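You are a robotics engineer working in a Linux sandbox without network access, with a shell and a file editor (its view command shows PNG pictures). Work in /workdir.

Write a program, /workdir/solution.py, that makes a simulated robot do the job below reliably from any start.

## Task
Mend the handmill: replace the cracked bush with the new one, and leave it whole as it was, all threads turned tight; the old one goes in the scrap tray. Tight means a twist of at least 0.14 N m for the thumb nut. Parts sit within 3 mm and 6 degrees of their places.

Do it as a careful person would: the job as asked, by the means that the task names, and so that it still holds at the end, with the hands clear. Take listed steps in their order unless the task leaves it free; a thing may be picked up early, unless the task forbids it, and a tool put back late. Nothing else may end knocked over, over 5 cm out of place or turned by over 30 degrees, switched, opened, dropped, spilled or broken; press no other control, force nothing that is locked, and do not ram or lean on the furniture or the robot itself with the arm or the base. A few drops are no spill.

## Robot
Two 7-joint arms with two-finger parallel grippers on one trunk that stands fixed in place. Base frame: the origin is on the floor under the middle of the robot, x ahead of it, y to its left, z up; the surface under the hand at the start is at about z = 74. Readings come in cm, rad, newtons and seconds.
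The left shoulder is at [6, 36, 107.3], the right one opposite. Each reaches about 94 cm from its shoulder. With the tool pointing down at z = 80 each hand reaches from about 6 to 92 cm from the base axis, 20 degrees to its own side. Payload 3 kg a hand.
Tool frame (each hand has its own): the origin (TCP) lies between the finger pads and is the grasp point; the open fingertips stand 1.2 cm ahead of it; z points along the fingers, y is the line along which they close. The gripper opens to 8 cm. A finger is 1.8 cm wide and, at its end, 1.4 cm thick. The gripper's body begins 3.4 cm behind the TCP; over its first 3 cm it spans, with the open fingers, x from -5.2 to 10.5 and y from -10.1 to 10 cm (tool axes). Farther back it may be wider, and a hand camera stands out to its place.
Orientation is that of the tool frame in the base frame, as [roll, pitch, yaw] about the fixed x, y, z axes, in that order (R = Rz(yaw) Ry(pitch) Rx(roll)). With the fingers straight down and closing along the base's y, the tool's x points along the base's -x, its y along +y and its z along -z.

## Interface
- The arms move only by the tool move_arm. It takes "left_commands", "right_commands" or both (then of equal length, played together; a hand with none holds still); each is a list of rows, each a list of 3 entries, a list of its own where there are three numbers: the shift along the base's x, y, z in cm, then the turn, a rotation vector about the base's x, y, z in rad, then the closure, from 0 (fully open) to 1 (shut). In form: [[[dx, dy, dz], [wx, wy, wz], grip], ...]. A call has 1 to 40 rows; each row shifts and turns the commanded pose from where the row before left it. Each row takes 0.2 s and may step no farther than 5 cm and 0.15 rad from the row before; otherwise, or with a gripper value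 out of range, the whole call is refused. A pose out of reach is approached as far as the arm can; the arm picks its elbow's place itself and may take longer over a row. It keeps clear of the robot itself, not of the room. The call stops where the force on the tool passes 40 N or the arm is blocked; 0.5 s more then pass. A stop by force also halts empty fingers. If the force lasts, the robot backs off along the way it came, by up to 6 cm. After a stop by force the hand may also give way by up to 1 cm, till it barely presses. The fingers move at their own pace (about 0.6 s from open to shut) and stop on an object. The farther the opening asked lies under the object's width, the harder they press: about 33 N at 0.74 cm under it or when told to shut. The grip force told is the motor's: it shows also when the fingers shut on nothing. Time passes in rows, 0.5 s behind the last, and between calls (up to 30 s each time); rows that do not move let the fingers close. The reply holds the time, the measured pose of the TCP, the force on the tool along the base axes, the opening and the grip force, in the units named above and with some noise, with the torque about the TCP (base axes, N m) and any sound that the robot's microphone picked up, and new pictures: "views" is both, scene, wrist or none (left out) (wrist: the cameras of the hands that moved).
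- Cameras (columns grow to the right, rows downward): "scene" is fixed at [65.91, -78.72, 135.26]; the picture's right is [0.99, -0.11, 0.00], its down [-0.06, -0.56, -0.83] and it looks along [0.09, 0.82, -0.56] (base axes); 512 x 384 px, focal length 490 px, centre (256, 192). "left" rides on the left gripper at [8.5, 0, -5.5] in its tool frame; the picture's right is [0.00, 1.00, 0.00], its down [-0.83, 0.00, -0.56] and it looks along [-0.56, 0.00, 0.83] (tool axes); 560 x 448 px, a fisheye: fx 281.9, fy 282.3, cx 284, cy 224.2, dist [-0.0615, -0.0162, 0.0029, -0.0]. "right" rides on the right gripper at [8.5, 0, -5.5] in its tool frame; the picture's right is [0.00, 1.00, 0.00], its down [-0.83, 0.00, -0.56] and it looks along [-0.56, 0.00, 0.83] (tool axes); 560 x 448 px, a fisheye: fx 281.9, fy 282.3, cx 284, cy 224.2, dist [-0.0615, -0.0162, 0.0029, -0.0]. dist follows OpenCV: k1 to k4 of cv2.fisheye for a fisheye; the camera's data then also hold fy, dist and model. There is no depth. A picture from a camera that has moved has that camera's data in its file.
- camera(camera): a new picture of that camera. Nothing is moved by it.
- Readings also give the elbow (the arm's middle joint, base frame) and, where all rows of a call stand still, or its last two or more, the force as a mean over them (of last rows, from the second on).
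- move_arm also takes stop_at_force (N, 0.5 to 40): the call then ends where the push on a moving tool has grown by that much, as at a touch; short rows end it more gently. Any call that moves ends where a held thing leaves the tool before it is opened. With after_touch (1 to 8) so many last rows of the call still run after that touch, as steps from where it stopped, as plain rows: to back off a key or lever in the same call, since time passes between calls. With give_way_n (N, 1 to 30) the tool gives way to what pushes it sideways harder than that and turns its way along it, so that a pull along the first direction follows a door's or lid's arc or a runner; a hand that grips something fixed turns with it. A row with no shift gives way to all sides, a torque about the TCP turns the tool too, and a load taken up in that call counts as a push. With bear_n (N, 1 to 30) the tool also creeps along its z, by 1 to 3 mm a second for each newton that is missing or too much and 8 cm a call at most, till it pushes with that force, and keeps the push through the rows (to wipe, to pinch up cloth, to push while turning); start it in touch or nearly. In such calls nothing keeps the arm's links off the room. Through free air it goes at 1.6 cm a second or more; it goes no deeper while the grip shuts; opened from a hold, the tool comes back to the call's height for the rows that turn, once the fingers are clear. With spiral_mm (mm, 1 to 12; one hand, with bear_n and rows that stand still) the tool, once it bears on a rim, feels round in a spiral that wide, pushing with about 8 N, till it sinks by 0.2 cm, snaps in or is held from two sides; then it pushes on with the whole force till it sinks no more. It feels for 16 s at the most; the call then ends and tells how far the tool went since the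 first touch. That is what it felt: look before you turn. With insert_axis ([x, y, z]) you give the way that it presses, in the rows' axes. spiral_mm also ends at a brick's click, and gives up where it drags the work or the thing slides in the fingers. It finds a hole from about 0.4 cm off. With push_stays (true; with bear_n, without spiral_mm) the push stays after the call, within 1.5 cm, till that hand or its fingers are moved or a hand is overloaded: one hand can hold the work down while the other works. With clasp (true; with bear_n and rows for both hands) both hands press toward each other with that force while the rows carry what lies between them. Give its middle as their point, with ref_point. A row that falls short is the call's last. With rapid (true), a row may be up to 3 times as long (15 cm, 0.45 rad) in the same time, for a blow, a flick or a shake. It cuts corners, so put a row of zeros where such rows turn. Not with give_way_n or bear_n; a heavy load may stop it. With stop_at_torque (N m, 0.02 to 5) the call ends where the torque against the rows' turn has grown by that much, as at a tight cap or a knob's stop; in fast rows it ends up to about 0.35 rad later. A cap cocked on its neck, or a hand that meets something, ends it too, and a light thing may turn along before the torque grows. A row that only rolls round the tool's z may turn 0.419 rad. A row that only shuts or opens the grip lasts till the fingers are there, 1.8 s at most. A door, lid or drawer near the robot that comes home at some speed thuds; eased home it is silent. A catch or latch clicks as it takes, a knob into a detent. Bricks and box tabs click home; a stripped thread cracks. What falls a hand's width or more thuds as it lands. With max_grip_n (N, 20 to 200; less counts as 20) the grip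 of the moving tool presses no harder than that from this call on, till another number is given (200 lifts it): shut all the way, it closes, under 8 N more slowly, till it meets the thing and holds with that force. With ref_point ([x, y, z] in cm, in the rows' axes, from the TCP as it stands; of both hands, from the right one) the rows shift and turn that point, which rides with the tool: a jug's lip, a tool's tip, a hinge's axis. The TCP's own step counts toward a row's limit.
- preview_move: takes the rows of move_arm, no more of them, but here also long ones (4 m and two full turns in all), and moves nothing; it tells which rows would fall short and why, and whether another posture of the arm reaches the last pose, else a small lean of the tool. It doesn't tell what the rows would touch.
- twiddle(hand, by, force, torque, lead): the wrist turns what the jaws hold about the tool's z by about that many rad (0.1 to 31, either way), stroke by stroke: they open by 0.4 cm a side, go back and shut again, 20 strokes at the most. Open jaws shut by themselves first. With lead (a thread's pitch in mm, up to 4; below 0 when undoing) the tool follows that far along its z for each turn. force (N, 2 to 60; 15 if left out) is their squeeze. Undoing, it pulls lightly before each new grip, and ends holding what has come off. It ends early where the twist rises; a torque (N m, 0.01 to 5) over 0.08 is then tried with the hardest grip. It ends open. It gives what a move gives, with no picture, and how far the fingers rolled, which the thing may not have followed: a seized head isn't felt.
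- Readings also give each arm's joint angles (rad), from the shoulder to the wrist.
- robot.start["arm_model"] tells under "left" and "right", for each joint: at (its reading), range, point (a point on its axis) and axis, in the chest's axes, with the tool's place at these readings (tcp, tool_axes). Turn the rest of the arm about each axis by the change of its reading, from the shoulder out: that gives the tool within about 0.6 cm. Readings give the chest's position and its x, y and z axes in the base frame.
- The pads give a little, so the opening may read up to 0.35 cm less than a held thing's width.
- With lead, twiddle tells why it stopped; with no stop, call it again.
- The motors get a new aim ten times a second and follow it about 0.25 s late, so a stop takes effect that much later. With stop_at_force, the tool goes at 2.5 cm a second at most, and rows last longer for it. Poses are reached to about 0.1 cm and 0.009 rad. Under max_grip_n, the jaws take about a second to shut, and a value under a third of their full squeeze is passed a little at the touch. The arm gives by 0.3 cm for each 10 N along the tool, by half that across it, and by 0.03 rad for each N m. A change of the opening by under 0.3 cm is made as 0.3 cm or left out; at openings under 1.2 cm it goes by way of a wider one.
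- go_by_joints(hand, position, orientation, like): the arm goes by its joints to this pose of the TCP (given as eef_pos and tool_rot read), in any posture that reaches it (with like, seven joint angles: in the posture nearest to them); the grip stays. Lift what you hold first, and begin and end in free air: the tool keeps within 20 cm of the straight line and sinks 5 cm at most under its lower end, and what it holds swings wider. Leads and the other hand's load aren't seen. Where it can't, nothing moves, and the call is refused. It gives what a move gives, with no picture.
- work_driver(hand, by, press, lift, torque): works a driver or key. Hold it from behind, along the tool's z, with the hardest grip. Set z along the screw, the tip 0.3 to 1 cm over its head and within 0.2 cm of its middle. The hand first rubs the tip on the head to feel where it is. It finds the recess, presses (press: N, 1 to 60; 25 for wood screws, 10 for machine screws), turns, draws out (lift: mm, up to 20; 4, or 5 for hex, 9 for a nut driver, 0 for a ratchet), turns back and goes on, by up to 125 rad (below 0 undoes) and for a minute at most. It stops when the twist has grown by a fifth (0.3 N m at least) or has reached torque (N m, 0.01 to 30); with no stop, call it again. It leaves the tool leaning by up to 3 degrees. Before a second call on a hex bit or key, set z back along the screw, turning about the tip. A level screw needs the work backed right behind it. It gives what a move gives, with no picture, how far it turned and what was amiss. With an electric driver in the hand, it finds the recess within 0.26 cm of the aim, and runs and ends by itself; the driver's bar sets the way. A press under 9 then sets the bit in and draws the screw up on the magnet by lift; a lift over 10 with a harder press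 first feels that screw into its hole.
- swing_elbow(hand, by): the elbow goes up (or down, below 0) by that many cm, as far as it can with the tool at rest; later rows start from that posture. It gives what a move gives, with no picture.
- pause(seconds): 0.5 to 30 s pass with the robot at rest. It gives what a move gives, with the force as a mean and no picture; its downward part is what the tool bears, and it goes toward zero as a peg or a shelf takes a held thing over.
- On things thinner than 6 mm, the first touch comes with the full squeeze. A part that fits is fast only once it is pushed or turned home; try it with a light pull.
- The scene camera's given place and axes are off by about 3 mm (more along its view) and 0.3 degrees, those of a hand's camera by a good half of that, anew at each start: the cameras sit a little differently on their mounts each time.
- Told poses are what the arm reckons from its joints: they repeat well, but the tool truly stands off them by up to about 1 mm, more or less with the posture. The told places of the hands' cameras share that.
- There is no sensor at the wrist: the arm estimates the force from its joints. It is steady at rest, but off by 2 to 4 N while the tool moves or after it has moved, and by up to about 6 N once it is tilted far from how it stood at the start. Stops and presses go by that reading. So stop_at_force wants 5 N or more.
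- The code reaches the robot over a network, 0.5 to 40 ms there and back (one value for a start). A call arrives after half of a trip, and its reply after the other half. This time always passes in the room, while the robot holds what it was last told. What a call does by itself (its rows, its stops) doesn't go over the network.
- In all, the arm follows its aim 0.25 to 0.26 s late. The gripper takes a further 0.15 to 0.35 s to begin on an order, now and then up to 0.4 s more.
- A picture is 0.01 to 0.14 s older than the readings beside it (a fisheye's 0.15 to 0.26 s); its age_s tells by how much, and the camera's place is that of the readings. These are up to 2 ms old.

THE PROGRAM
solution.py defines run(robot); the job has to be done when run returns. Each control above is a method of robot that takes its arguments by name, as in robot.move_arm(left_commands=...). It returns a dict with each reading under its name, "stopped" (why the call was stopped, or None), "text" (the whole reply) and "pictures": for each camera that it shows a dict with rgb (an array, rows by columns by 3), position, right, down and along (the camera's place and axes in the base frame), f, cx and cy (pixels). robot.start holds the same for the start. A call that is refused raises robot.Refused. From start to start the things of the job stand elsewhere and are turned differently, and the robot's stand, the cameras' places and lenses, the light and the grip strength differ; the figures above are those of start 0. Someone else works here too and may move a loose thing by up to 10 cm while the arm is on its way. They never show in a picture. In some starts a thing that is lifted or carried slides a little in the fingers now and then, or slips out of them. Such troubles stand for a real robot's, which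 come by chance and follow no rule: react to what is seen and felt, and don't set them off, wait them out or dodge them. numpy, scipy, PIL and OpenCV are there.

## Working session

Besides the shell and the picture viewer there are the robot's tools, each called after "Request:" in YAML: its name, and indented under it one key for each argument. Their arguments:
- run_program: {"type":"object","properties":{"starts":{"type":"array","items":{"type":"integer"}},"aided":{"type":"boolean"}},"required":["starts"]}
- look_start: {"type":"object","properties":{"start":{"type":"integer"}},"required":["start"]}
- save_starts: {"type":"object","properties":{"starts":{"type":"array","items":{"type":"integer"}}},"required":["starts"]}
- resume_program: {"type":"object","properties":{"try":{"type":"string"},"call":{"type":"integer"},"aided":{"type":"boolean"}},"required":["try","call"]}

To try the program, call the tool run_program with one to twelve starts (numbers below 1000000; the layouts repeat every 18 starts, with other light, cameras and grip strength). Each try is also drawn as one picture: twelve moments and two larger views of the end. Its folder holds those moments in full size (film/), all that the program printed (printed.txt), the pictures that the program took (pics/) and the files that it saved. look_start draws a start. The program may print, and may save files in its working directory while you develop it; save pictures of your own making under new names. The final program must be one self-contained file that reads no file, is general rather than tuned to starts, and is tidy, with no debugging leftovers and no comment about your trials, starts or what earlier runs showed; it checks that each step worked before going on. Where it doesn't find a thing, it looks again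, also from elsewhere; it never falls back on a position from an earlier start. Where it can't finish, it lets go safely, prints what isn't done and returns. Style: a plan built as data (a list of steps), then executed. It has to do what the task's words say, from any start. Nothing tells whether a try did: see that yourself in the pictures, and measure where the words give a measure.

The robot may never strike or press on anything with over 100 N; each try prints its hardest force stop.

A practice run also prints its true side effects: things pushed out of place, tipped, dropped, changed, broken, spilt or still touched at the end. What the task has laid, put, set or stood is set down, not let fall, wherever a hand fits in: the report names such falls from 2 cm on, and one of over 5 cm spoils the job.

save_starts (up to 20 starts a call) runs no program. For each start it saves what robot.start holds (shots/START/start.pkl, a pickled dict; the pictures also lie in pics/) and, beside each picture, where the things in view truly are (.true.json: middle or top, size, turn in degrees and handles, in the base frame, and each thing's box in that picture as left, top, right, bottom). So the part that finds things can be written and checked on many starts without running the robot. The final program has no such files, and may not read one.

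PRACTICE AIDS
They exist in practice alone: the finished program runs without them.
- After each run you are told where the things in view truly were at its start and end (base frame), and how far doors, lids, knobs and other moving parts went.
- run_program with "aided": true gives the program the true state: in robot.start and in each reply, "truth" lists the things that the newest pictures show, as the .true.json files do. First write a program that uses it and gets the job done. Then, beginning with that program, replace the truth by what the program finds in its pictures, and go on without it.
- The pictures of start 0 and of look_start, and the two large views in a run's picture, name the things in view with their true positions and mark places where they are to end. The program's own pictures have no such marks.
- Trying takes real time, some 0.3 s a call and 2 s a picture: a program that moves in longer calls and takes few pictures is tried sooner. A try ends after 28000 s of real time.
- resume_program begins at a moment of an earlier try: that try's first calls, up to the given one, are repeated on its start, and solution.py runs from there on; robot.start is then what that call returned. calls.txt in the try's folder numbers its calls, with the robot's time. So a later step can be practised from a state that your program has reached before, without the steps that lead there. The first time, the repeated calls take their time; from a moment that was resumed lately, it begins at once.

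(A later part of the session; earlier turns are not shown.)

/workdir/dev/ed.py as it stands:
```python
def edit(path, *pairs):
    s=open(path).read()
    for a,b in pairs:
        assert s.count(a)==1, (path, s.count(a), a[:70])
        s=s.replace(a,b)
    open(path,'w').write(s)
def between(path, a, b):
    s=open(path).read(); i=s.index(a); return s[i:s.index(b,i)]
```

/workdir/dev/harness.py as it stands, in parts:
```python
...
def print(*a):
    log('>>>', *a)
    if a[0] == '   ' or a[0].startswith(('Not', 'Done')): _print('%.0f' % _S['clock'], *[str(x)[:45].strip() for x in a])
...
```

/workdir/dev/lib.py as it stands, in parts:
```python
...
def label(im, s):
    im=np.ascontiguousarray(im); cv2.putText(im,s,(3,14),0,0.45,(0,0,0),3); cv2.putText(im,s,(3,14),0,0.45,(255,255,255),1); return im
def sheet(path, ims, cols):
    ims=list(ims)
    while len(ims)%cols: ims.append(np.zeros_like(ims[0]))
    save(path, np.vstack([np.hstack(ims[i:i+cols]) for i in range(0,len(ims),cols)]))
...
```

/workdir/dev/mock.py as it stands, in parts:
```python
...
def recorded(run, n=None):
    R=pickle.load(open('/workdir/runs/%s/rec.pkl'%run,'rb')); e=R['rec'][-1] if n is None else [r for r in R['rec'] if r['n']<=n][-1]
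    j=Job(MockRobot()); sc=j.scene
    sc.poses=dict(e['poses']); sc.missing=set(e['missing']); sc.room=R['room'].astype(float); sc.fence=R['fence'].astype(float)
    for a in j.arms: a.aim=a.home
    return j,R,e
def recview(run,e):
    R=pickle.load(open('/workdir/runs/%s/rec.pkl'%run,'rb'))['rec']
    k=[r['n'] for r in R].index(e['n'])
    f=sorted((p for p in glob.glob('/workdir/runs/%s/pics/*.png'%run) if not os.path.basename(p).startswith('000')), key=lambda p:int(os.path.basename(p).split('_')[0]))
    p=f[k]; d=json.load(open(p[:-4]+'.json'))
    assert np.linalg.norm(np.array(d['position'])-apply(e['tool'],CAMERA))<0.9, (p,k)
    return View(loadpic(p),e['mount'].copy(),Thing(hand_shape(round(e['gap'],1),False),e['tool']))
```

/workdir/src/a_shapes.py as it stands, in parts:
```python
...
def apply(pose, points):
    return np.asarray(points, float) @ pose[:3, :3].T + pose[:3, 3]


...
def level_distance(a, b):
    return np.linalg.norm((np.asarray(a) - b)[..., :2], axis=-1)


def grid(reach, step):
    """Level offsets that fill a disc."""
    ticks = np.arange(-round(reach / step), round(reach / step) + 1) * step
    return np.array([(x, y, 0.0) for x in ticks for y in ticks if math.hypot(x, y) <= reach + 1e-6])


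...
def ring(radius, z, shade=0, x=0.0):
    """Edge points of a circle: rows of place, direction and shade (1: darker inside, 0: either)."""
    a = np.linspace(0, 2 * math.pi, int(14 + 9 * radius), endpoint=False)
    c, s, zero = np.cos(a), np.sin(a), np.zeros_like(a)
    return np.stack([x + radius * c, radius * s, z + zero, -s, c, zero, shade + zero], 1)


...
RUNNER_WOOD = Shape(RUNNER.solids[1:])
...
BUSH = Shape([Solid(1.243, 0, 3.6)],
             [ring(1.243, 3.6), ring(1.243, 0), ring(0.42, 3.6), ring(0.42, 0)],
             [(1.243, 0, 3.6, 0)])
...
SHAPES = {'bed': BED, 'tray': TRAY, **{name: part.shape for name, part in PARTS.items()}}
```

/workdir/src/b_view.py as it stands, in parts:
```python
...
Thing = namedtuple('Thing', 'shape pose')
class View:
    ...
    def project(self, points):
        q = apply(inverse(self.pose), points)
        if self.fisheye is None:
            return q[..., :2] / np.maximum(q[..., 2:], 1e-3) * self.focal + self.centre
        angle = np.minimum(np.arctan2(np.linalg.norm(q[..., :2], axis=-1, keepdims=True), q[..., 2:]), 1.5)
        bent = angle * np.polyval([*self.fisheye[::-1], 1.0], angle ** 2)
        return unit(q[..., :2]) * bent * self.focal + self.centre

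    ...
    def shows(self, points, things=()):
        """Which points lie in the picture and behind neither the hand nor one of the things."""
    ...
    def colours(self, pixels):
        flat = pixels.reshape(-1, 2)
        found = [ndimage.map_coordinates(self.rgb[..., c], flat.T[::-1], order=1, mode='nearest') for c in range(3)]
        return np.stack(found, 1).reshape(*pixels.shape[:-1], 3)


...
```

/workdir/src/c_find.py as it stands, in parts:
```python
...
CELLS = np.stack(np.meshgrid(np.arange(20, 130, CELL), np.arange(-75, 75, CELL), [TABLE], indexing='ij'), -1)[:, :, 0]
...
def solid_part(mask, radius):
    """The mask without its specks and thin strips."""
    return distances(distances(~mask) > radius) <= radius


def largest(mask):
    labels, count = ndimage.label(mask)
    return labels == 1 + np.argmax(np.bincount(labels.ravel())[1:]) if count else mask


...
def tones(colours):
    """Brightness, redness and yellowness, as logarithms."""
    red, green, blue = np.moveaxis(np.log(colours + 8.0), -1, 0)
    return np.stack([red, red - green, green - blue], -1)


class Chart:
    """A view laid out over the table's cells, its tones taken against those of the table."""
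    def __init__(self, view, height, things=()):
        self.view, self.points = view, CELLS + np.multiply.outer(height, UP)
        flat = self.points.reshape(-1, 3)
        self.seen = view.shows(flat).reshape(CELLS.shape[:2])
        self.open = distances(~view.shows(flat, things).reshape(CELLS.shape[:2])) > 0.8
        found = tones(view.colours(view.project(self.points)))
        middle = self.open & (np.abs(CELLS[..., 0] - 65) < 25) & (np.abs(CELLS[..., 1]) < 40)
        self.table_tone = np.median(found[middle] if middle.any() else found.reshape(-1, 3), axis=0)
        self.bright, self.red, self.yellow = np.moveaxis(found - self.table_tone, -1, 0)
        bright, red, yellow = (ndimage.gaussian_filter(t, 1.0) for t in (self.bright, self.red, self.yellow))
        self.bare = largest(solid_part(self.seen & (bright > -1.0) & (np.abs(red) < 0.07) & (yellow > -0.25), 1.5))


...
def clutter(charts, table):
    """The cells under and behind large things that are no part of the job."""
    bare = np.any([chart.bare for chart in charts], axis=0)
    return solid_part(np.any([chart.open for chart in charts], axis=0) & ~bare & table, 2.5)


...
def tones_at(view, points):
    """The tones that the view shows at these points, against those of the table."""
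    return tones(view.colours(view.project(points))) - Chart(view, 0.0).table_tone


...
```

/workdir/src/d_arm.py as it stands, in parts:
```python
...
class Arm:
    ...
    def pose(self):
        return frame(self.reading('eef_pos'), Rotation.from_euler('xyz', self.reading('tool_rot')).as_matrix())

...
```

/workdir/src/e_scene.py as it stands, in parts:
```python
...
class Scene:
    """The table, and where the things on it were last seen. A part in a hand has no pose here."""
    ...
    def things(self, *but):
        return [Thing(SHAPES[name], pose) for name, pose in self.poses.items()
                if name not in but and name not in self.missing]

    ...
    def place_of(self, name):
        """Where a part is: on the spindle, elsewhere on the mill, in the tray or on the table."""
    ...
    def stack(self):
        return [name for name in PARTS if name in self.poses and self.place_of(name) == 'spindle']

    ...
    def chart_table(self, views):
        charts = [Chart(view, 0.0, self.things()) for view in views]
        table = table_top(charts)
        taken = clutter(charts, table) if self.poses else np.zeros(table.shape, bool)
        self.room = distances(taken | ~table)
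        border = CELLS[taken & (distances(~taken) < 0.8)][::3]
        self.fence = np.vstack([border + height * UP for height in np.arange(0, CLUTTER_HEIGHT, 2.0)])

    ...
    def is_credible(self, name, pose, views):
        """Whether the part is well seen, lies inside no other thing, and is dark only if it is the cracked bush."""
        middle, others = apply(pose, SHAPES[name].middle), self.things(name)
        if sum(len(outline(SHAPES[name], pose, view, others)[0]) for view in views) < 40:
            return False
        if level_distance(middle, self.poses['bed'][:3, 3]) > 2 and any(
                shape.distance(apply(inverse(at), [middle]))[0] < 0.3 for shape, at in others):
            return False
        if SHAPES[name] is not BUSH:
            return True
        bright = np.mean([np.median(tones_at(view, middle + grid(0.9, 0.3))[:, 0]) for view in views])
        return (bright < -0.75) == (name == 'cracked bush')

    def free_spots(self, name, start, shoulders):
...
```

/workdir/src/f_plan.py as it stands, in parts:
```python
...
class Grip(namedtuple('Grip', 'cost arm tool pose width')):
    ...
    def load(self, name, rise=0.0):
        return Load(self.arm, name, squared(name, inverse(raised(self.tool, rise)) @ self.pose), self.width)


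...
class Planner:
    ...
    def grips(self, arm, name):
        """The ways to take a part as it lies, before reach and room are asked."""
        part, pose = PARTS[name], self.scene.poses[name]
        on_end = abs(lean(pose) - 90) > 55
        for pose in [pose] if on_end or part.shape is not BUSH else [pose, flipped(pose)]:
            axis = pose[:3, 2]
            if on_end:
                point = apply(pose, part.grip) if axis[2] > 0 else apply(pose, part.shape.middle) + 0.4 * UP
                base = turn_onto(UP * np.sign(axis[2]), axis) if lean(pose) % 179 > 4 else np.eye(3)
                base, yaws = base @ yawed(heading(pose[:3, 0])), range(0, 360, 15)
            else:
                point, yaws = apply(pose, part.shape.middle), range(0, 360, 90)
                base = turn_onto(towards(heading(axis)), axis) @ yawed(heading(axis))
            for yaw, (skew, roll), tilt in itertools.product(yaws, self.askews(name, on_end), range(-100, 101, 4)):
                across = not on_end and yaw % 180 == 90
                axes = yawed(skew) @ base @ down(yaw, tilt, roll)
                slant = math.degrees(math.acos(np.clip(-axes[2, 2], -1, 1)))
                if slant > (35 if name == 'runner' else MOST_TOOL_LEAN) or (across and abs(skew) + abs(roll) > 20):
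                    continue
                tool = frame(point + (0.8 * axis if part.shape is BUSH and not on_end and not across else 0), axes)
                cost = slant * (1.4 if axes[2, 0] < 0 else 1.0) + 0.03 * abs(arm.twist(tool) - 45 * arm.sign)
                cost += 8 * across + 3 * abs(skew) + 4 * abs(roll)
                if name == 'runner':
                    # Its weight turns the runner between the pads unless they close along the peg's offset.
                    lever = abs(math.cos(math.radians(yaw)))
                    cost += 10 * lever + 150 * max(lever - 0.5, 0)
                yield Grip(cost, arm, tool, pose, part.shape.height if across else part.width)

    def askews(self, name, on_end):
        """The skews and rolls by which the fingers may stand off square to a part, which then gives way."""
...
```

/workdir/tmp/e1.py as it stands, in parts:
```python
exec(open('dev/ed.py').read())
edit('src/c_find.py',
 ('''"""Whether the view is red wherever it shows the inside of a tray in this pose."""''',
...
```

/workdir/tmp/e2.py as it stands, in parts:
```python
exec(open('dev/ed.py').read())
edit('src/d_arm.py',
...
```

View /workdir/tmp/a.png

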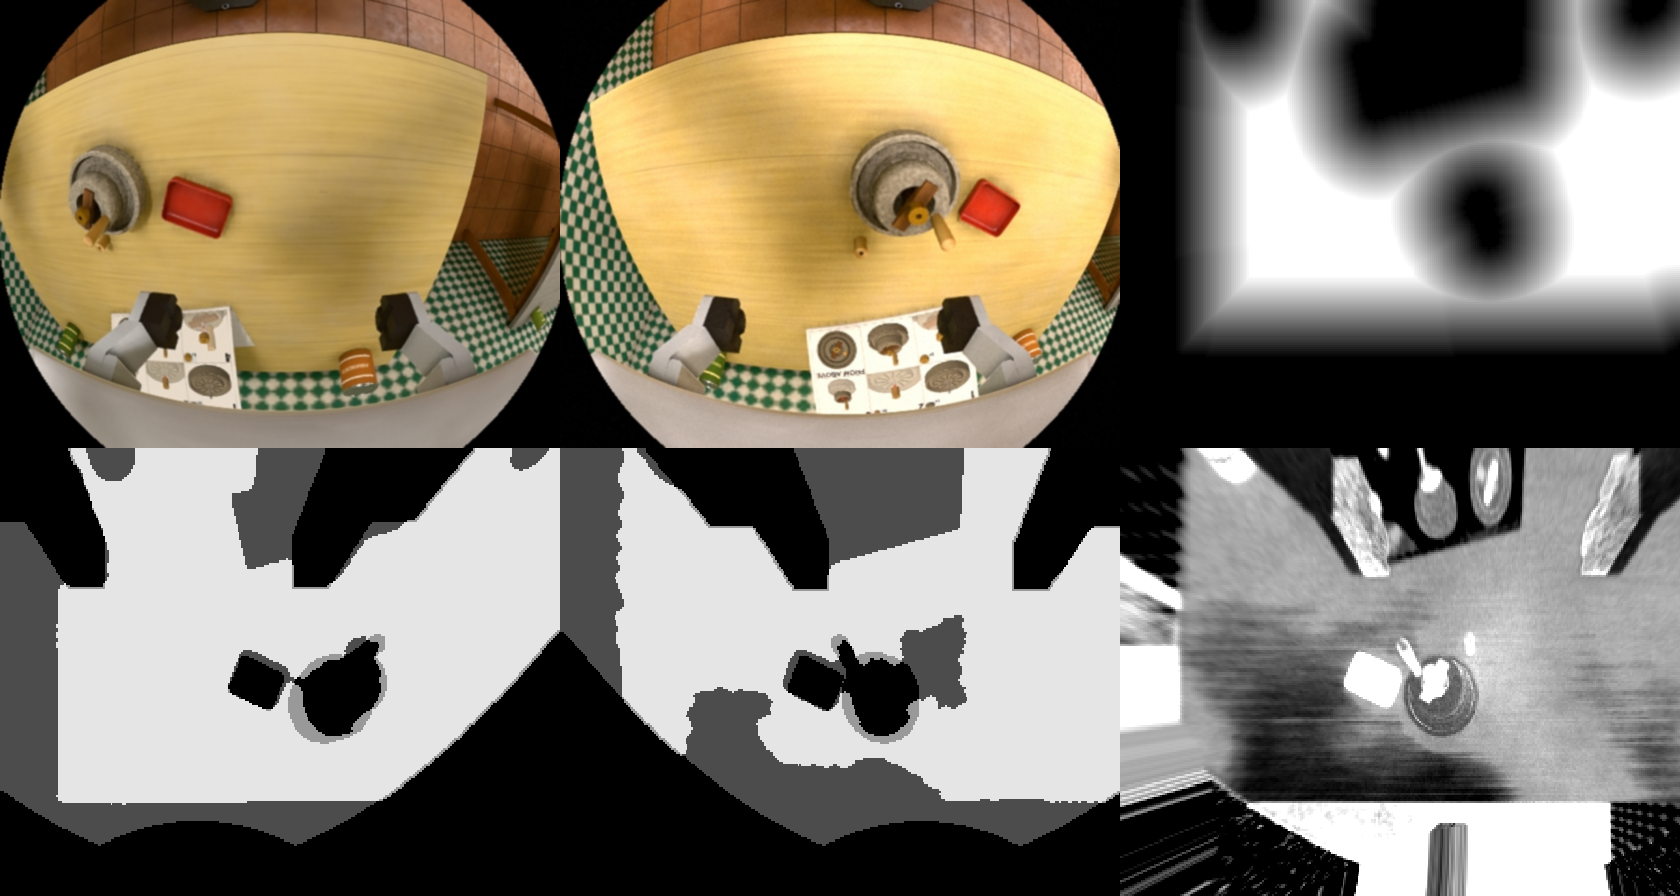

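```bash
cd /workdir && ls runs/*/rec.pkl | wc -l; ls shots | wc -l; cat tmp/t8.py | head -40; cat > tmp/w3.py <<'E'
exec(open('/workdir/dev/mock.py').read())
seen=set()
for f in sorted(glob.glob('runs/*/rec.pkl'))[::-1]:
    run=f.split('/')[1]; s=run.split('start')[1]
    if s in seen: continue
    try:
        R=pickle.load(open(f,'rb')); j,_,e=recorded(run,16); vs=[recview(run,e) for e in R['rec'][:2]]
    except Exception as x: print(run,'skip',str(x)[:40]); continue
    seen.add(s); sc=j.scene; out=[]
    for v in vs:
        c=Chart(v,0.0,sc.things()); col=v.colours(v.project(c.points))
        zone=c.open&(np.abs(CELLS[...,0]-62)<24)&(np.abs(CELLS[...,1])<45)
        for n,p in sc.poses.items(): zone&=level_distance(CELLS,p[:3,3])>(12 if n=='bed' else 9)
        red=ndimage.gaussian_filter(c.red,1.0); ye=ndimage.gaussian_filter(c.yellow,1.0)
        out.append('clip %.2f red %s yel %s tone %s'%((col[...,0]>248)[zone].mean(),np.percentile(red[zone],[.5,99.5]).round(2),np.percentile(ye[zone],[.5,99.5]).round(2),c.table_tone.round(2)))
    print(s,*out,sep=' | ')
E
python3 tmp/w3.py
```

```text
52
18
exec(open('/workdir/dev/lib.py').read())
import time
for s in S11:
    t0=time.time()
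    L=log11(s); T=L[-1]['truth']|L[1]['truth']|L[0]['truth']; vs=[mkview(e) for e in L[:2]]
    sc=Scene(); sc.chart_table(vs)
    bed=sc.find_bed(vs); tray=sc.find_tray(vs)
    out='%d bed %s tray %s'%(s, None if bed is None else bed[:2,3]-T['bed stone']['centre'][:2], None if tray is None else tray[:2,3]-T['scrap tray']['centre'][:2])
    if bed is not None and tray is not None:
        sc.poses.update(bed=bed,tray=tray); sc.put('cracked bush',sc.on_axis(PLATEAU)); sc.put('thumb nut',sc.on_axis(NUT_SEAT))
        r,q=sc.turn_runner(sc.on_axis(PLATEAU),vs,[0,0,0,0,0,4]); sc.put('runner',r); sc.chart_table(vs)
        out+=' yaw %.0f/%d q%.2f'%(heading(r[:3,0]),T['runner stone']['yaw'],q)
        out+=' spots '+str([round(float(level_distance(p,L[7]['truth']['new bush']['centre'])),1) for p in sc.spots(vs,'new bush',bed[:3,3])])+' fence %d'%len(sc.fence)
    print(out,'%.1fs'%(time.time()-t0))
142 | clip 0.00 red [-0.05  0.04] yel [-0.23  0.31] tone [5.5  0.18 0.52] | clip 0.01 red [-0.05  0.04] yel [-0.24  0.39] tone [5.49 0.16 0.5 ]
141 | clip 0.02 red [-0.03  0.04] yel [-0.18  0.19] tone [5.44 0.16 0.48] | clip 0.00 red [-0.03  0.05] yel [-0.17  0.31] tone [5.42 0.13 0.43]
133 | clip 0.23 red [-0.11  0.33] yel [-0.33  0.65] tone [5.45 0.17 0.59] | clip 0.00 red [-0.02  0.32] yel [-0.35  0.63] tone [5.18 0.14 0.6 ]
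129 | clip 0.00 red [-0.03  0.08] yel [-0.19  0.44] tone [5.29 0.16 0.59] | clip 0.00 red [-0.03  0.07] yel [-0.2   0.62] tone [5.31 0.17 0.6 ]
126 | clip 0.60 red [-0.09  0.34] yel [-0.31  0.35] tone [5.57 0.13 0.52] | clip 0.21 red [-0.02  0.3 ] yel [-0.32  0.44] tone [5.52 0.17 0.51]
124 | clip 0.00 red [-0.03  0.04] yel [-0.16  0.17] tone [5.29 0.13 0.46] | clip 0.00 red [-0.03  0.09] yel [-0.18  0.31] tone [5.27 0.13 0.44]
119 | clip 0.00 red [-0.02  0.06] yel [-0.14  0.19] tone [5.43 0.16 0.53] | clip 0.00 red [-0.04  0.09] yel [-0.2   0.35] tone [5.31 0.14 0.51]
118 | clip 0.28 red [-0.12  0.03] yel [-0.18  0.27] tone [5.47 0.18 0.57] | clip 0.00 red [-0.03  0.05] yel [-0.18  0.41] tone [5.25 0.21 0.58]
117 | clip 0.00 red [-0.02  0.35] yel [-0.38  0.55] tone [5.26 0.14 0.55] | clip 0.00 red [-0.03  0.35] yel [-0.4   0.69] tone [5.07 0.13 0.53]
116 | clip 0.00 red [-0.03  0.35] yel [-0.34  0.45] tone [5.34 0.17 0.51] | clip 0.60 red [-0.11  0.37] yel [-0.35  0.54] tone [5.57 0.16 0.5 ]
114 | clip 0.00 red [-0.03  0.07] yel [-0.19  0.39] tone [5.24 0.12 0.52] | clip 0.00 red [-0.03  0.07] yel [-0.18  0.48] tone [5.23 0.15 0.54]
113 | clip 0.00 red [-0.02  0.34] yel [-0.35  0.78] tone [5.39 0.12 0.53] | clip 0.14 red [-0.07  0.34] yel [-0.37  0.55] tone [5.42 0.2  0.56]
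125 | clip 0.00 red [-0.02  0.1 ] yel [-0.15  0.29] tone [5.33 0.17 0.57] | clip 0.00 red [-0.03  0.07] yel [-0.18  0.37] tone [5.33 0.12 0.53]
123 | clip 0.00 red [-0.03  0.04] yel [-0.18  0.21] tone [5.41 0.13 0.53] | clip 0.00 red [-0.04  0.04] yel [-0.21  0.37] tone [5.36 0.19 0.55]
122 | clip 0.00 red [-0.03  0.04] yel [-0.14  0.16] tone [5.38 0.1  0.46] | clip 0.00 red [-0.03  0.06] yel [-0.19  0.38] tone [5.35 0.11 0.45]
121 | clip 0.00 red [-0.02  0.09] yel [-0.15  0.3 ] tone [5.26 0.19 0.59] | clip 0.12 red [-0.04  0.06] yel [-0.2   0.47] tone [5.44 0.2  0.57]
120 | clip 0.00 red [-0.03  0.05] yel [-0.18  0.38] tone [5.33 0.24 0.6 ] | clip 0.52 red [-0.17  0.05] yel [-0.18  0.46] tone [5.55 0.22 0.59]
115 | clip 0.23 red [-0.06  0.35] yel [-0.31  0.46] tone [5.48 0.13 0.47] | clip 0.00 red [-0.02  0.34] yel [-0.33  0.56] tone [5.4  0.11 0.46]
112 | clip 0.00 red [-0.03  0.12] yel [-0.17  0.28] tone [5.2  0.14 0.56] | clip 0.00 red [-0.03  0.11] yel [-0.18  0.34] tone [5.29 0.11 0.53]
111 | clip 0.00 red [-0.03  0.09] yel [-0.18  0.41] tone [5.32 0.23 0.6 ] | clip 0.00 red [-0.03  0.08] yel [-0.19  0.6 ] tone [5.31 0.17 0.56]
110 | clip 0.02 red [-0.03  0.06] yel [-0.19  0.2 ] tone [5.51 0.17 0.51] | clip 0.59 red [-0.1   0.04] yel [-0.19  0.33] tone [5.55 0.17 0.54]
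109 | clip 0.24 red [-0.03  0.04] yel [-0.19  0.21] tone [5.5  0.2  0.51] | clip 0.00 red [-0.03  0.09] yel [-0.18  0.37] tone [5.37 0.21 0.57]
108 | clip 0.00 red [-0.02  0.35] yel [-0.34  0.44] tone [5.25 0.15 0.54] | clip 0.00 red [-0.02  0.33] yel [-0.33  0.5 ] tone [5.27 0.1  0.5 ]
68 | clip 0.00 red [-0.03  0.04] yel [-0.17  0.33] tone [5.32 0.13 0.55] | clip 0.00 red [-0.03  0.12] yel [-0.19  0.46] tone [5.25 0.13 0.57]
64 | clip 0.00 red [-0.04  0.04] yel [-0.23  0.28] tone [5.23 0.19 0.58] | clip 0.00 red [-0.04  0.09] yel [-0.21  0.39] tone [5.39 0.18 0.58]
63 | clip 0.00 red [-0.02  0.33] yel [-0.31  0.6 ] tone [5.31 0.17 0.63] | clip 0.00 red [-0.02  0.32] yel [-0.32  0.7 ] tone [5.36 0.17 0.62]
60 | clip 0.00 red [-0.03  0.07] yel [-0.18  0.33] tone [5.28 0.14 0.58] | clip 0.00 red [-0.03  0.07] yel [-0.2   0.47] tone [5.25 0.22 0.63]
59 | clip 0.00 red [-0.03  0.36] yel [-0.32  0.77] tone [5.26 0.18 0.57] | clip 0.00 red [-0.03  0.35] yel [-0.35  0.6 ] tone [5.25 0.17 0.56]
51 | clip 0.00 red [-0.02  0.04] yel [-0.14  0.12] tone [5.38 0.16 0.48] | clip 0.00 red [-0.04  0.07] yel [-0.22  0.26] tone [5.31 0.12 0.45]
49 | clip 0.00 red [-0.02  0.09] yel [-0.15  0.3 ] tone [5.28 0.12 0.49] | clip 0.00 red [-0.03  0.08] yel [-0.17  0.56] tone [5.21 0.16 0.51]
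47 | clip 0.00 red [-0.04  0.06] yel [-0.19  0.27] tone [5.46 0.15 0.51] | clip 0.00 red [-0.04  0.06] yel [-0.2   0.31] tone [5.41 0.14 0.5 ]
43 | clip 0.67 red [-0.08  0.38] yel [-0.34  0.46] tone [5.57 0.08 0.46] | clip 0.32 red [-0.04  0.33] yel [-0.35  0.5 ] tone [5.51 0.14 0.46]
39 | clip 0.00 red [-0.03  0.08] yel [-0.18  0.31] tone [5.43 0.17 0.56] | clip 0.00 red [-0.03  0.07] yel [-0.19  0.51] tone [5.39 0.16 0.56]
37 | clip 0.00 red [-0.03  0.05] yel [-0.2   0.28] tone [5.28 0.17 0.59] | clip 0.00 red [-0.03  0.05] yel [-0.19  0.46] tone [5.37 0.22 0.59]
36 | clip 0.00 red [-0.02  0.34] yel [-0.38  0.51] tone [5.21 0.16 0.55] | clip 0.00 red [-0.02  0.33] yel [-0.36  0.53] tone [5.3  0.18 0.58]
52 | clip 0.00 red [-0.03  0.03] yel [-0.16  0.29] tone [5.37 0.15 0.53] | clip 0.00 red [-0.03  0.06] yel [-0.17  0.42] tone [5.23 0.15 0.52]
48 | clip 0.00 red [-0.03  0.05] yel [-0.17  0.3 ] tone [5.27 0.18 0.57] | clip 0.00 red [-0.03  0.05] yel [-0.18  0.44] tone [5.3  0.14 0.53]
44 | clip 0.00 red [-0.02  0.34] yel [-0.34  0.38] tone [5.28 0.12 0.5 ] | clip 0.56 red [-0.1   0.34] yel [-0.35  0.53] tone [5.56 0.1  0.49]
40 | clip 0.00 red [-0.03  0.07] yel [-0.2   0.39] tone [5.33 0.14 0.58] | clip 0.00 red [-0.03  0.13] yel [-0.19  0.46] tone [5.11 0.14 0.57]
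38 | clip 0.45 red [-0.07  0.02] yel [-0.17  0.15] tone [5.51 0.17 0.47] | clip 0.62 red [-0.1   0.04] yel [-0.18  0.28] tone [5.56 0.15 0.45]
34 | clip 0.00 red [-0.03  0.04] yel [-0.17  0.25] tone [5.24 0.12 0.48] | clip 0.00 red [-0.03  0.05] yel [-0.17  0.4 ] tone [5.36 0.12 0.48]
23 | clip 0.11 red [-0.03  0.35] yel [-0.33  0.64] tone [5.47 0.11 0.48] | clip 0.00 red [-0.03  0.34] yel [-0.34  0.46] tone [5.42 0.14 0.47]
21 | clip 0.12 red [-0.03  0.14] yel [-0.19  0.36] tone [5.47 0.18 0.59] | clip 0.00 red [-0.03  0.08] yel [-0.2   0.53] tone [5.4  0.15 0.56]
19 | clip 0.00 red [-0.03  0.05] yel [-0.17  0.26] tone [5.27 0.15 0.56] | clip 0.00 red [-0.03  0.06] yel [-0.17  0.45] tone [5.32 0.23 0.59]
```

```bash
cd /workdir && grep -B8 -A14 slipped runs/017_start117/log.txt | cut -c1-210; grep -B3 slipped runs/017_start118/log.txt runs/016_start111/log.txt | cut -c1-260; grep -h -i 'left the\|leaves\|slid' runs/0*/calls.txt | head -5; grep -c . runs/017_start118/calls.txt; grep slow runs/017*/log.txt | awk '{print $1, $(NF-2)}' | tr '\n' ' ' | sed 's/runs.017_start//g;s/.log.txt://g'
```

```text
 171.8 #34      mv r 2  [75.5, -11.31, 86.23] F [3.4, -1.5, 1.9] Tz 0.06 gap 2.78  
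 181.7 #35      mv r 30  [75.46, -11.3, 86.29] F [1.5, -1.3, 1.6] Tz 0.12 gap 2.78  
 182.8 #36      mv r 3  [75.46, -11.31, 86.47] F [2.9, -1.8, 0.3] Tz 0.1 gap 2.78  
 184.7 #37      mv r 7 {'stop_at_force': 7.0} [75.39, -11.17, 87.5] F [0.3, 0.3, -1.3] Tz 0.04 gap 2.78  
 184.7 #37 >>> lay the thumb nut aside
 184.7 #37 put_down thumb nut table [61.99  7.   74.  ] lean 0
 184.7 #37 route right to [62.    6.93 78.59] yaw 38 slant 0 top 93.0 q [0.13 0.83 0.3 ] 
 186.2 #38      mv r 15  [74.52, -10.06, 91.97] F [-1.0, 0.3, 0.1] Tz 0.08 gap 0.0 stopped in row 4 (right hand): the held thing left the tool; the commanded pose is now the measured  
 186.2 #38 >>>     the thumb nut slipped out of the fingers
 186.2 #38 route right to [ 74.49 -10.   101.2 ] yaw 21 slant 0 top 101.2 q [0.14 0.76 0.31] 
 189.0 #39      mv r 11  [74.48, -10.0, 101.2] F [0.3, -0.1, -0.2] Tz -0.03 gap 0.0  
 190.3 #40      mv r 1  [74.48, -10.0, 101.2] F [0.3, 0.0, 0.0] Tz -0.03 gap 7.96  
 191.2 #41      mv r 2 {'views': 'wrist'} [74.48, -10.0, 101.2] F [0.2, -0.2, -0.1] Tz -0.04 gap 7.96  
 191.2 #41 route right to [ 74.49 -10.   101.2 ] yaw -69 slant 0 top 101.2 q [0.23 0.65 0.19] 
 195.1 #42      mv r 16  [74.49, -10.0, 101.18] F [-0.2, 1.5, 0.8] Tz 0.04 gap 7.96  
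 196.0 #43      mv r 2 {'views': 'wrist'} [74.49, -10.0, 101.19] F [-0.2, 1.7, 0.5] Tz 0.05 gap 7.96  
 196.0 #43 spots thumb nut [[84.0, -18.0, 76.0], [77.0, -10.0, 85.0], [82.0, -25.0, 76.0], [86.0, -8.0, 76.0], [74.0, -22.0, 76.0]] (1.1s)
 196.0 #43 route right to [ 83.5 -18.   83.5] yaw -17 slant 0 top 101.2 q [ 0.41  0.64 -0.06] 
 200.4 #44      mv r 13  [83.45, -17.99, 83.61] F [0.0, 0.4, 1.5] Tz 0.1 gap 7.96  
 201.3 #45      mv r 2 {'views': 'wrist'} [83.46, -18.02, 83.53] F [0.1, 0.1, 0.5] Tz 0.12 gap 7.96  
 201.3 #45 route right to [ 77.29 -23.81  90.22] yaw 43 slant 30 camdown top 93.7 q [0.2  1.16 0.05] 
 205.6 #46      mv r 15  [77.25, -23.81, 90.21] F [-0.5, 0.9, -0.4] Tz 0.05 gap 7.96  
 206.5 #47      mv r 2 {'views': 'wrist'} [77.24, -23.78, 90.24] F [0.0, 0.8, 0.3] Tz 0.09 gap 7.96  
runs/017_start118/log.txt- 453.1 #162 put_down thumb nut spindle [67.75 -0.38 84.7 ] lean 0
runs/017_start118/log.txt- 453.1 #162 route right to [67.7  -0.41 89.21] yaw 30 slant 0 top 89.2 q [ 0.46  0.78 -0.26] 
runs/017_start118/log.txt- 455.6 #163      mv r 15  [67.87, -7.98, 86.65] F [1.2, -1.0, -0.9] Tz -0.08 gap 0.0 stopped in row 10 (right hand): the held thing left the tool; the commanded pose is now the measured 
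runs/017_start118/log.txt: 455.6 #163 >>>     the thumb nut slipped out of the fingers
--
runs/016_start111/log.txt- 533.4 #202 put_down thumb nut spindle [79.92 -6.82 84.7 ] lean 0
runs/016_start111/log.txt- 533.4 #202 route right to [79.9  -6.8  89.25] yaw -38 slant 0 top 92.9 q [0.3  0.65 0.13] 
runs/016_start111/log.txt- 535.0 #203      mv r 16  [62.18, -10.22, 81.07] F [2.6, 0.2, 0.3] Tz -0.06 gap 0.0 stopped in row 5 (right hand): the held thing left the tool; the commanded pose is now the measured  
runs/016_start111/log.txt: 535.0 #203 >>>     the thumb nut slipped out of the fingers
222
113 -0.11 113 0.15 113 -0.00 114 0.13 114 0.30 114 0.12 117 0.08 117 0.26 117 0.06 119 0.01 119 0.24 119 -0.01 124 -0.17 124 0.03 124 -0.18 126 -0.02 126 0.31 126 0.05 129 -0.01 129 0.21 129 -0.01 133 0.01 133 0.17 133 -0.10 141 0.09 141 0.29 141 0.03 142 0.10 142 0.40 142 0.13 
```

```bash
cd /workdir && cat dev/lib.py | head -50; cat > tmp/w4.py <<'E'
exec(open('/workdir/dev/mock.py').read())
import collections
D=collections.defaultdict(list)
for f in sorted(glob.glob('runs/01[67]*/rec.pkl')):
    run=f.split('/')[1]; R=pickle.load(open(f,'rb'))
    if run in('017_start116',): continue
    for e in R['rec'][5:]:
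        if e['missing']: continue
        v=recview(run,e); sc=Scene(); sc.poses=e['poses']
        if 'bed' not in sc.poses: continue
        tone=Chart(v,0.0).table_tone
        cargo=[Thing(SHAPES[e['load'][0]],e['tool']@e['load'][1])] if e['load'] else []
        for n,p in sc.poses.items():
            if n=='tray' or np.linalg.norm(p[:3,3]-v.pose[:3,3])>28: continue
            if n=='bed': pts=apply(p,ring(7.0,3.7)[::5,:3]); pts=pts[v.shows(pts,sc.things(n)+cargo)]
            elif n=='runner': pts=apply(p,ring(4.6,4.25)[::5,:3]); pts=pts[v.shows(pts,sc.things(n)+cargo+[Thing(RUNNER_WOOD,p)])]
            else:
                if sc.place_of(n)=='spindle' and 'runner' in sc.stack() and n!='thumb nut': continue
                pts=apply(p,SHAPES[n].middle)+grid(.9,.3); pts=pts[v.shows(pts,sc.things(n)+cargo)]
            if len(pts)<8: continue
            D[n].append((*np.median(tones(v.colours(v.project(pts)))-tone,axis=0),int(run[-3:]),e['n']))
for n,v in D.items():
    v=np.array(v); print(n,len(v)); 
    for i,k in enumerate(('bright','red','yellow')): print('   ',k,np.percentile(v[:,i],[0,1,5,50,95,99,100]).round(2), v[v[:,i].argmin(),3:],v[v[:,i].argmax(),3:])
E
python3 tmp/w4.py
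```

```text
import glob, pickle, sys, json
for f in sorted(glob.glob('/workdir/src/*.py')): exec(compile(open(f).read(), f, 'exec'))
def save(path, im): cv2.imwrite(path, np.ascontiguousarray(np.clip(im,0,255).astype(np.uint8)[:,:,::-1]))
def loadpic(path):
    p = json.load(open(path[:-4] + '.json')); p['rgb'] = cv2.imread(path)[:, :, ::-1].copy(); return p
def overlay(view, things, size=400, others=(), raw=None, pad=1.25, half=None):
    pts = [view.project(apply(t.pose, outline(t.shape, t.pose, view, [o for o in list(things)+list(others) if o is not t])[0])) for t in things]
    allp = np.vstack(pts)
    if not len(allp): allp = view.project(things[0].pose[:3,3][None])
    c = (allp.min(0)+allp.max(0))/2; h = half or max(20,(allp.max(0)-allp.min(0)).max()/2*pad); k = size/(2*h)
    M = np.array([[k,0,size/2-k*c[0]],[0,k,size/2-k*c[1]]])
    im = cv2.warpAffine(view.rgb if raw is None else raw, M, (size,size), flags=cv2.INTER_CUBIC)
    im = (255*(np.clip(im,0,255)/255.)**0.7).astype(np.uint8)
    for p,col in zip(pts,[(0,255,255),(255,0,255),(0,0,255),(0,255,0)]):
        for u in p: cv2.circle(im, tuple(np.round((M[:,:2]@u+M[:,2])*16).astype(int)), 18, col, -1, cv2.LINE_AA, 4)
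    return im
def label(im, s):
    im=np.ascontiguousarray(im); cv2.putText(im,s,(3,14),0,0.45,(0,0,0),3); cv2.putText(im,s,(3,14),0,0.45,(255,255,255),1); return im
def sheet(path, ims, cols):
    ims=list(ims)
    while len(ims)%cols: ims.append(np.zeros_like(ims[0]))
    save(path, np.vstack([np.hstack(ims[i:i+cols]) for i in range(0,len(ims),cols)]))
def log11(s): return pickle.load(open('/workdir/runs/011_start%d/log.pkl'%s,'rb'))
S11=[18,19,20,21,23,24,27,28,32,33,34,35]
np.set_printoptions(precision=2, suppress=True, linewidth=200)
def mkview(e, m=None):
    return View(e['pic'], m, Thing(hand_shape(e['gap'], False), frame(e['pos'], e['rot'])))
def tpose(T, name):
    t=T[name]; c=np.array(t['centre'],float); c[2]=t['foot_top_z'][0]
    return frame(c, turn(UP*t['yaw']))
bed 337
    bright [-1.32 -1.27 -1.05 -0.69 -0.2   0.    0.03] [129.  20.] [142.  51.]
    red [-0.1  -0.09 -0.08 -0.05  0.    0.04  0.07] [117. 117.] [111. 235.]
    yellow [-0.51 -0.43 -0.36 -0.2   0.08  0.3   0.43] [117. 117.] [129. 148.]
runner 205
    bright [-0.83 -0.82 -0.75 -0.52 -0.17 -0.1  -0.07] [129. 148.] [115. 116.]
    red [-0.08 -0.07 -0.07 -0.04 -0.02 -0.01  0.04] [124.  47.] [111. 115.]
    yellow [-0.38 -0.37 -0.35 -0.2  -0.09  0.01  0.3 ] [114.  49.] [111. 115.]
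thumb nut 196
    bright [-0.93 -0.82 -0.64 -0.34  0.1   0.13  0.16] [129.  20.] [118.  88.]
    red [0.02 0.11 0.14 0.18 0.22 0.24 0.27] [142.  38.] [126.  20.]
    yellow [-0.15  0.29  0.59  1.34  1.52  1.62  1.67] [142.  38.] [142. 203.]
new bush 83
    bright [-0.59 -0.57 -0.47 -0.24 -0.02  0.05  0.07] [113. 107.] [114.  92.]
    red [0.03 0.08 0.1  0.15 0.19 0.2  0.2 ] [133.  94.] [141.  55.]
    yellow [-0.01  0.03  0.2   0.48  0.9   1.01  1.08] [121.  65.] [123.  73.]
cracked bush 87
    bright [-1.73 -1.7  -1.51 -1.25 -0.9  -0.83 -0.76] [118. 132.] [118. 152.]
    red [0.23 0.24 0.25 0.29 0.35 0.5  0.62] [118. 152.] [109.  97.]
    yellow [-0.04  0.    0.19  0.49  0.68  0.76  0.77] [109.  97.] [126.  71.]
```

```bash
cd /workdir && cat > tmp/e3.py <<'E'
exec(open('dev/ed.py').read())
edit('src/c_find.py',
 ("""        found = tones(view.colours(view.project(self.points)))
        middle = self.open & (np.abs(CELLS[..., 0] - 65) < 25) & (np.abs(CELLS[..., 1]) < 40)
        self.table_tone = np.median(found[middle] if middle.any() else found.reshape(-1, 3), axis=0)
        self.bright, self.red, self.yellow = np.moveaxis(found - self.table_tone, -1, 0)
        bright, red, yellow = (ndimage.gaussian_filter(t, 1.0) for t in (self.bright, self.red, self.yellow))
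        self.bare = largest(solid_part(self.seen & (bright > -1.0) & (np.abs(red) < 0.07) & (yellow > -0.25), 1.5))
""", """        colours = view.colours(view.project(self.points))
        found, clipped = tones(colours), colours[..., 0] > 246
        middle = self.open & (np.abs(CELLS[..., 0] - 65) < 25) & (np.abs(CELLS[..., 1]) < 40)
        self.table_tone = np.median(found[middle] if middle.any() else found.reshape(-1, 3), axis=0)
        if (middle & ~clipped).sum() > 0.15 * middle.sum():
            self.table_tone[1] = np.median(found[middle & ~clipped, 1])
        self.bright, self.red, self.yellow = np.moveaxis(found - self.table_tone, -1, 0)
        self.red = np.where(clipped, np.maximum(self.red, 0), self.red)
        bright, red, yellow = (ndimage.gaussian_filter(t, 1.0) for t in (self.bright, self.red, self.yellow))
        wooden = (bright > -1.0) & (red > -0.08) & (red < 0.15) & (yellow > -0.27)
        self.bare = largest(solid_part(self.seen & wooden, 1.5))
"""))
E
python3 tmp/e3.py; cat > tmp/w5.py <<'E'
exec(open('/workdir/dev/mock.py').read())
seen=set(); ims=[]
for f in sorted(glob.glob('runs/*/rec.pkl'))[::-1]:
    run=f.split('/')[1]; s=run.split('start')[1]
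    if s in seen: continue
    R=pickle.load(open(f,'rb')); j,_,e=recorded(run,14); vs=[recview(run,e) for e in R['rec'][:5]]
    seen.add(s); sc=j.scene; old=sc.room.copy(); sc.poses.pop('new bush',None)
    sc.chart_table(vs[:2]); a=sc.room.copy(); sc.chart_table(vs); b=sc.room
    im=np.stack([(r>0)*200 for r in (old,a,b)],-1)[::-1,::-1].astype(np.uint8)
    ims.append(label(im[:,20:280].copy(),s))
sheet('tmp/a.png',ims[:42],7)
E
python3 tmp/w5.py
```

```text
(no output)
```

View /workdir/tmp/a.png

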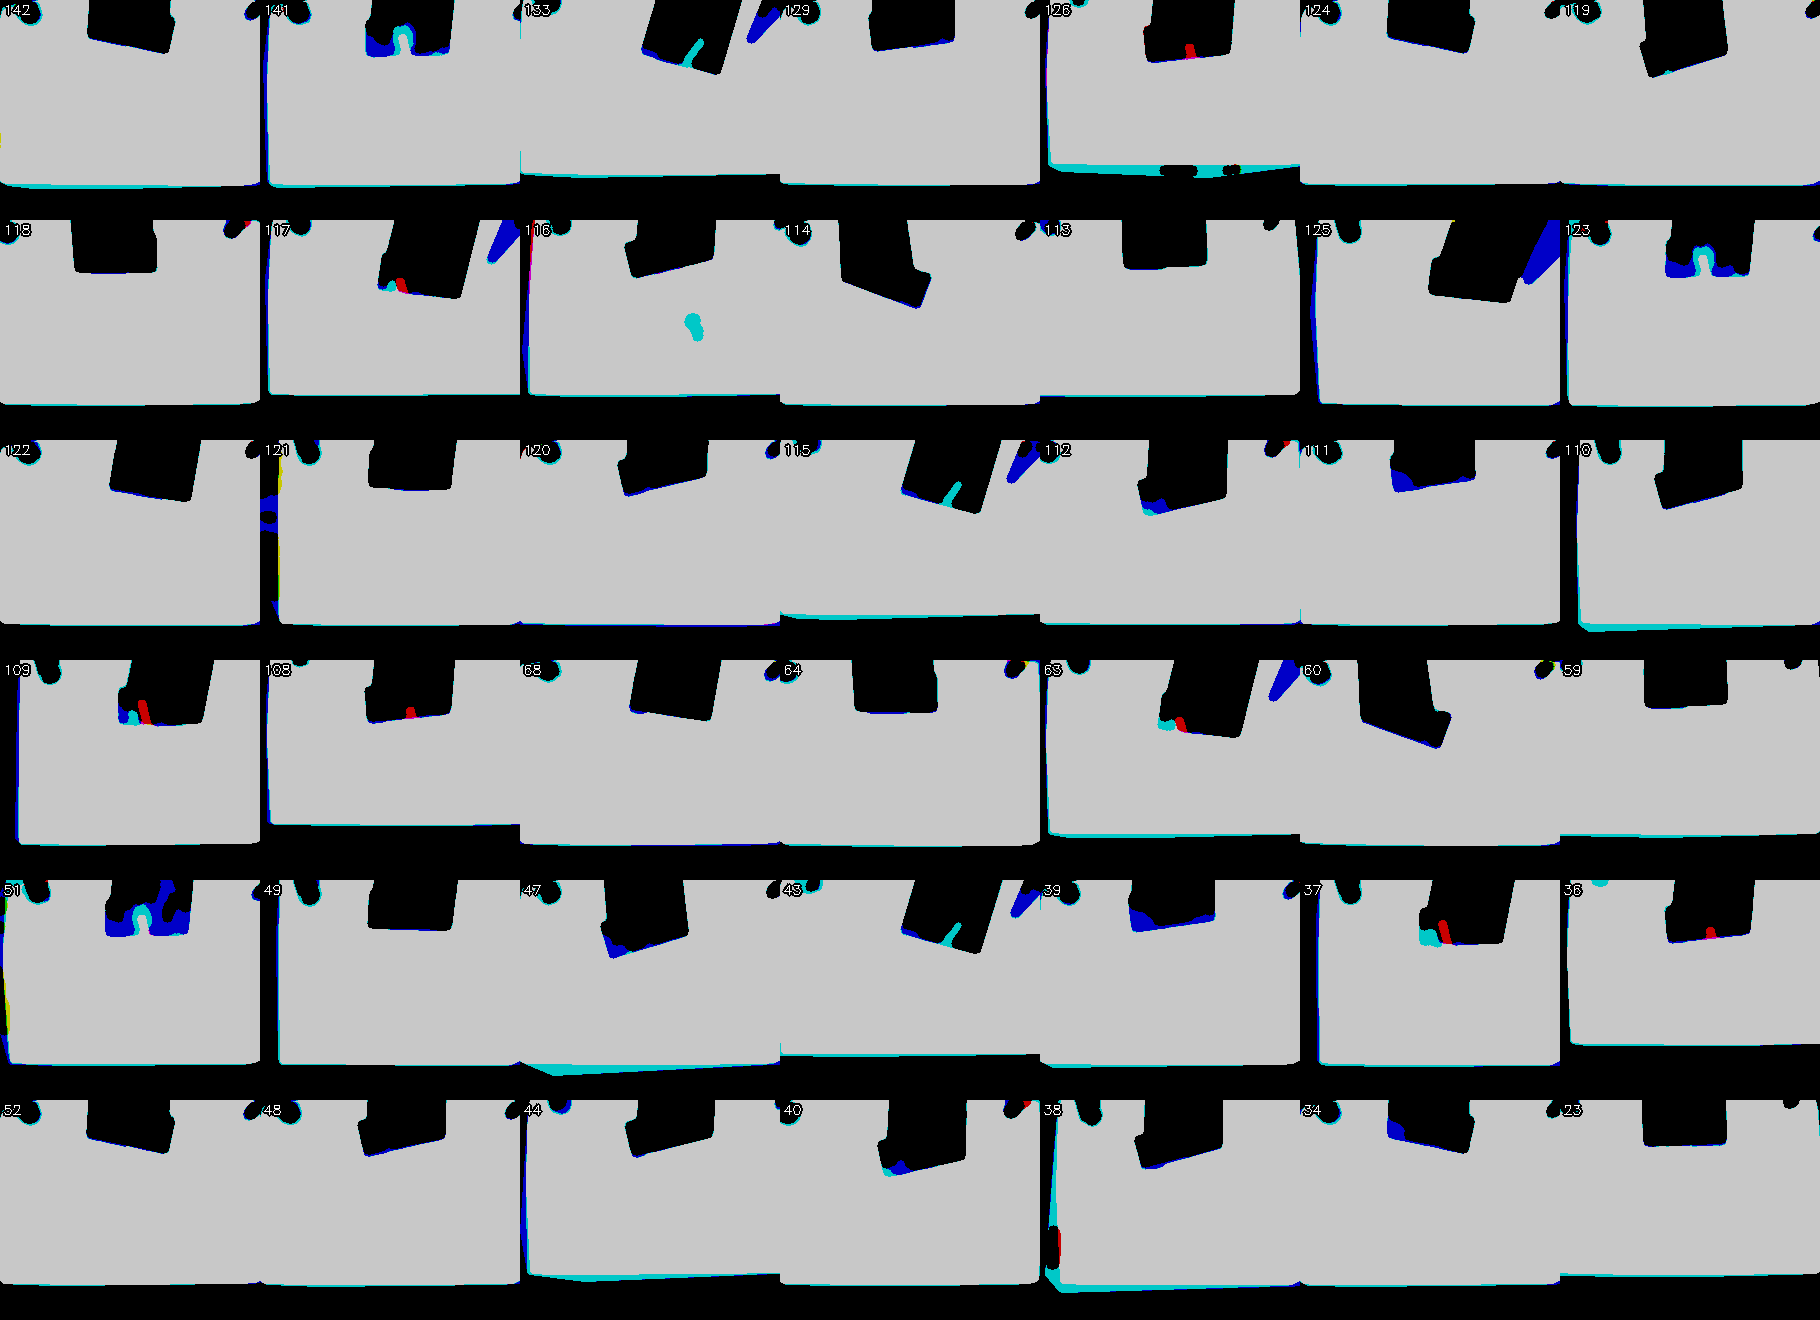

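```bash
cd /workdir && cat > tmp/e4.py <<'E'
exec(open('dev/ed.py').read())
edit('src/c_find.py',
 ("""        wooden = (bright > -1.0) & (red > -0.08) & (red < 0.15) & (yellow > -0.27)
        self.bare = largest(solid_part(self.seen & wooden, 1.5))
""", """        self.foreign = (bright < -1.0) | (np.abs(red) > 0.17) | (yellow < -0.25)
        self.bare = largest(solid_part(self.seen & ~self.foreign & (np.abs(red) < 0.07), 1.5))
"""),
 ('''    """The cells under and behind large things that are no part of the job."""
    bare = np.any([chart.bare for chart in charts], axis=0)
    return solid_part(np.any([chart.open for chart in charts], axis=0) & ~bare & table, 2.5)
''', '''    """The cells under and behind large things that are no part of the job, and no mere shadows."""
    bare, shown, foreign = np.any([(chart.bare, chart.open, chart.open & chart.foreign) for chart in charts], axis=0)
    labels, count = ndimage.label(solid_part(shown & ~bare & table, 2.5))
    return np.isin(labels, [label for label in range(1, count + 1) if foreign[labels == label].mean() > 0.35])
'''))
edit('src/e_scene.py',
 ('''"""Whether the part is well seen, lies inside no other thing, and is dark only if it is the cracked bush."""''',
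  '''"""Whether the part is well seen, lies inside no other thing, and has its own colour."""'''),
 ("""        if SHAPES[name] is not BUSH:
            return True
        bright = np.mean([np.median(tones_at(view, middle + grid(0.9, 0.3))[:, 0]) for view in views])
        return (bright < -0.75) == (name == 'cracked bush')
""", """        if name == 'runner':
            return True
        points = [points[view.shows(points, others)] for view in views for points in [middle + grid(0.9, 0.3)]]
        found = np.vstack([tones_at(view, shown) for view, shown in zip(views, points)])
        bright, red, _ = np.median(found, axis=0) if len(found) else np.zeros(3)
        return red > 0.06 and (name == 'thumb nut' or (bright - 4 * red < -1.55) == (name == 'cracked bush'))
"""))
E
python3 tmp/e4.py; sed -i 's/sc.chart_table(vs); b=sc.room/b=a/' tmp/w5.py; python3 tmp/w5.py
```

```text
(no output)
```

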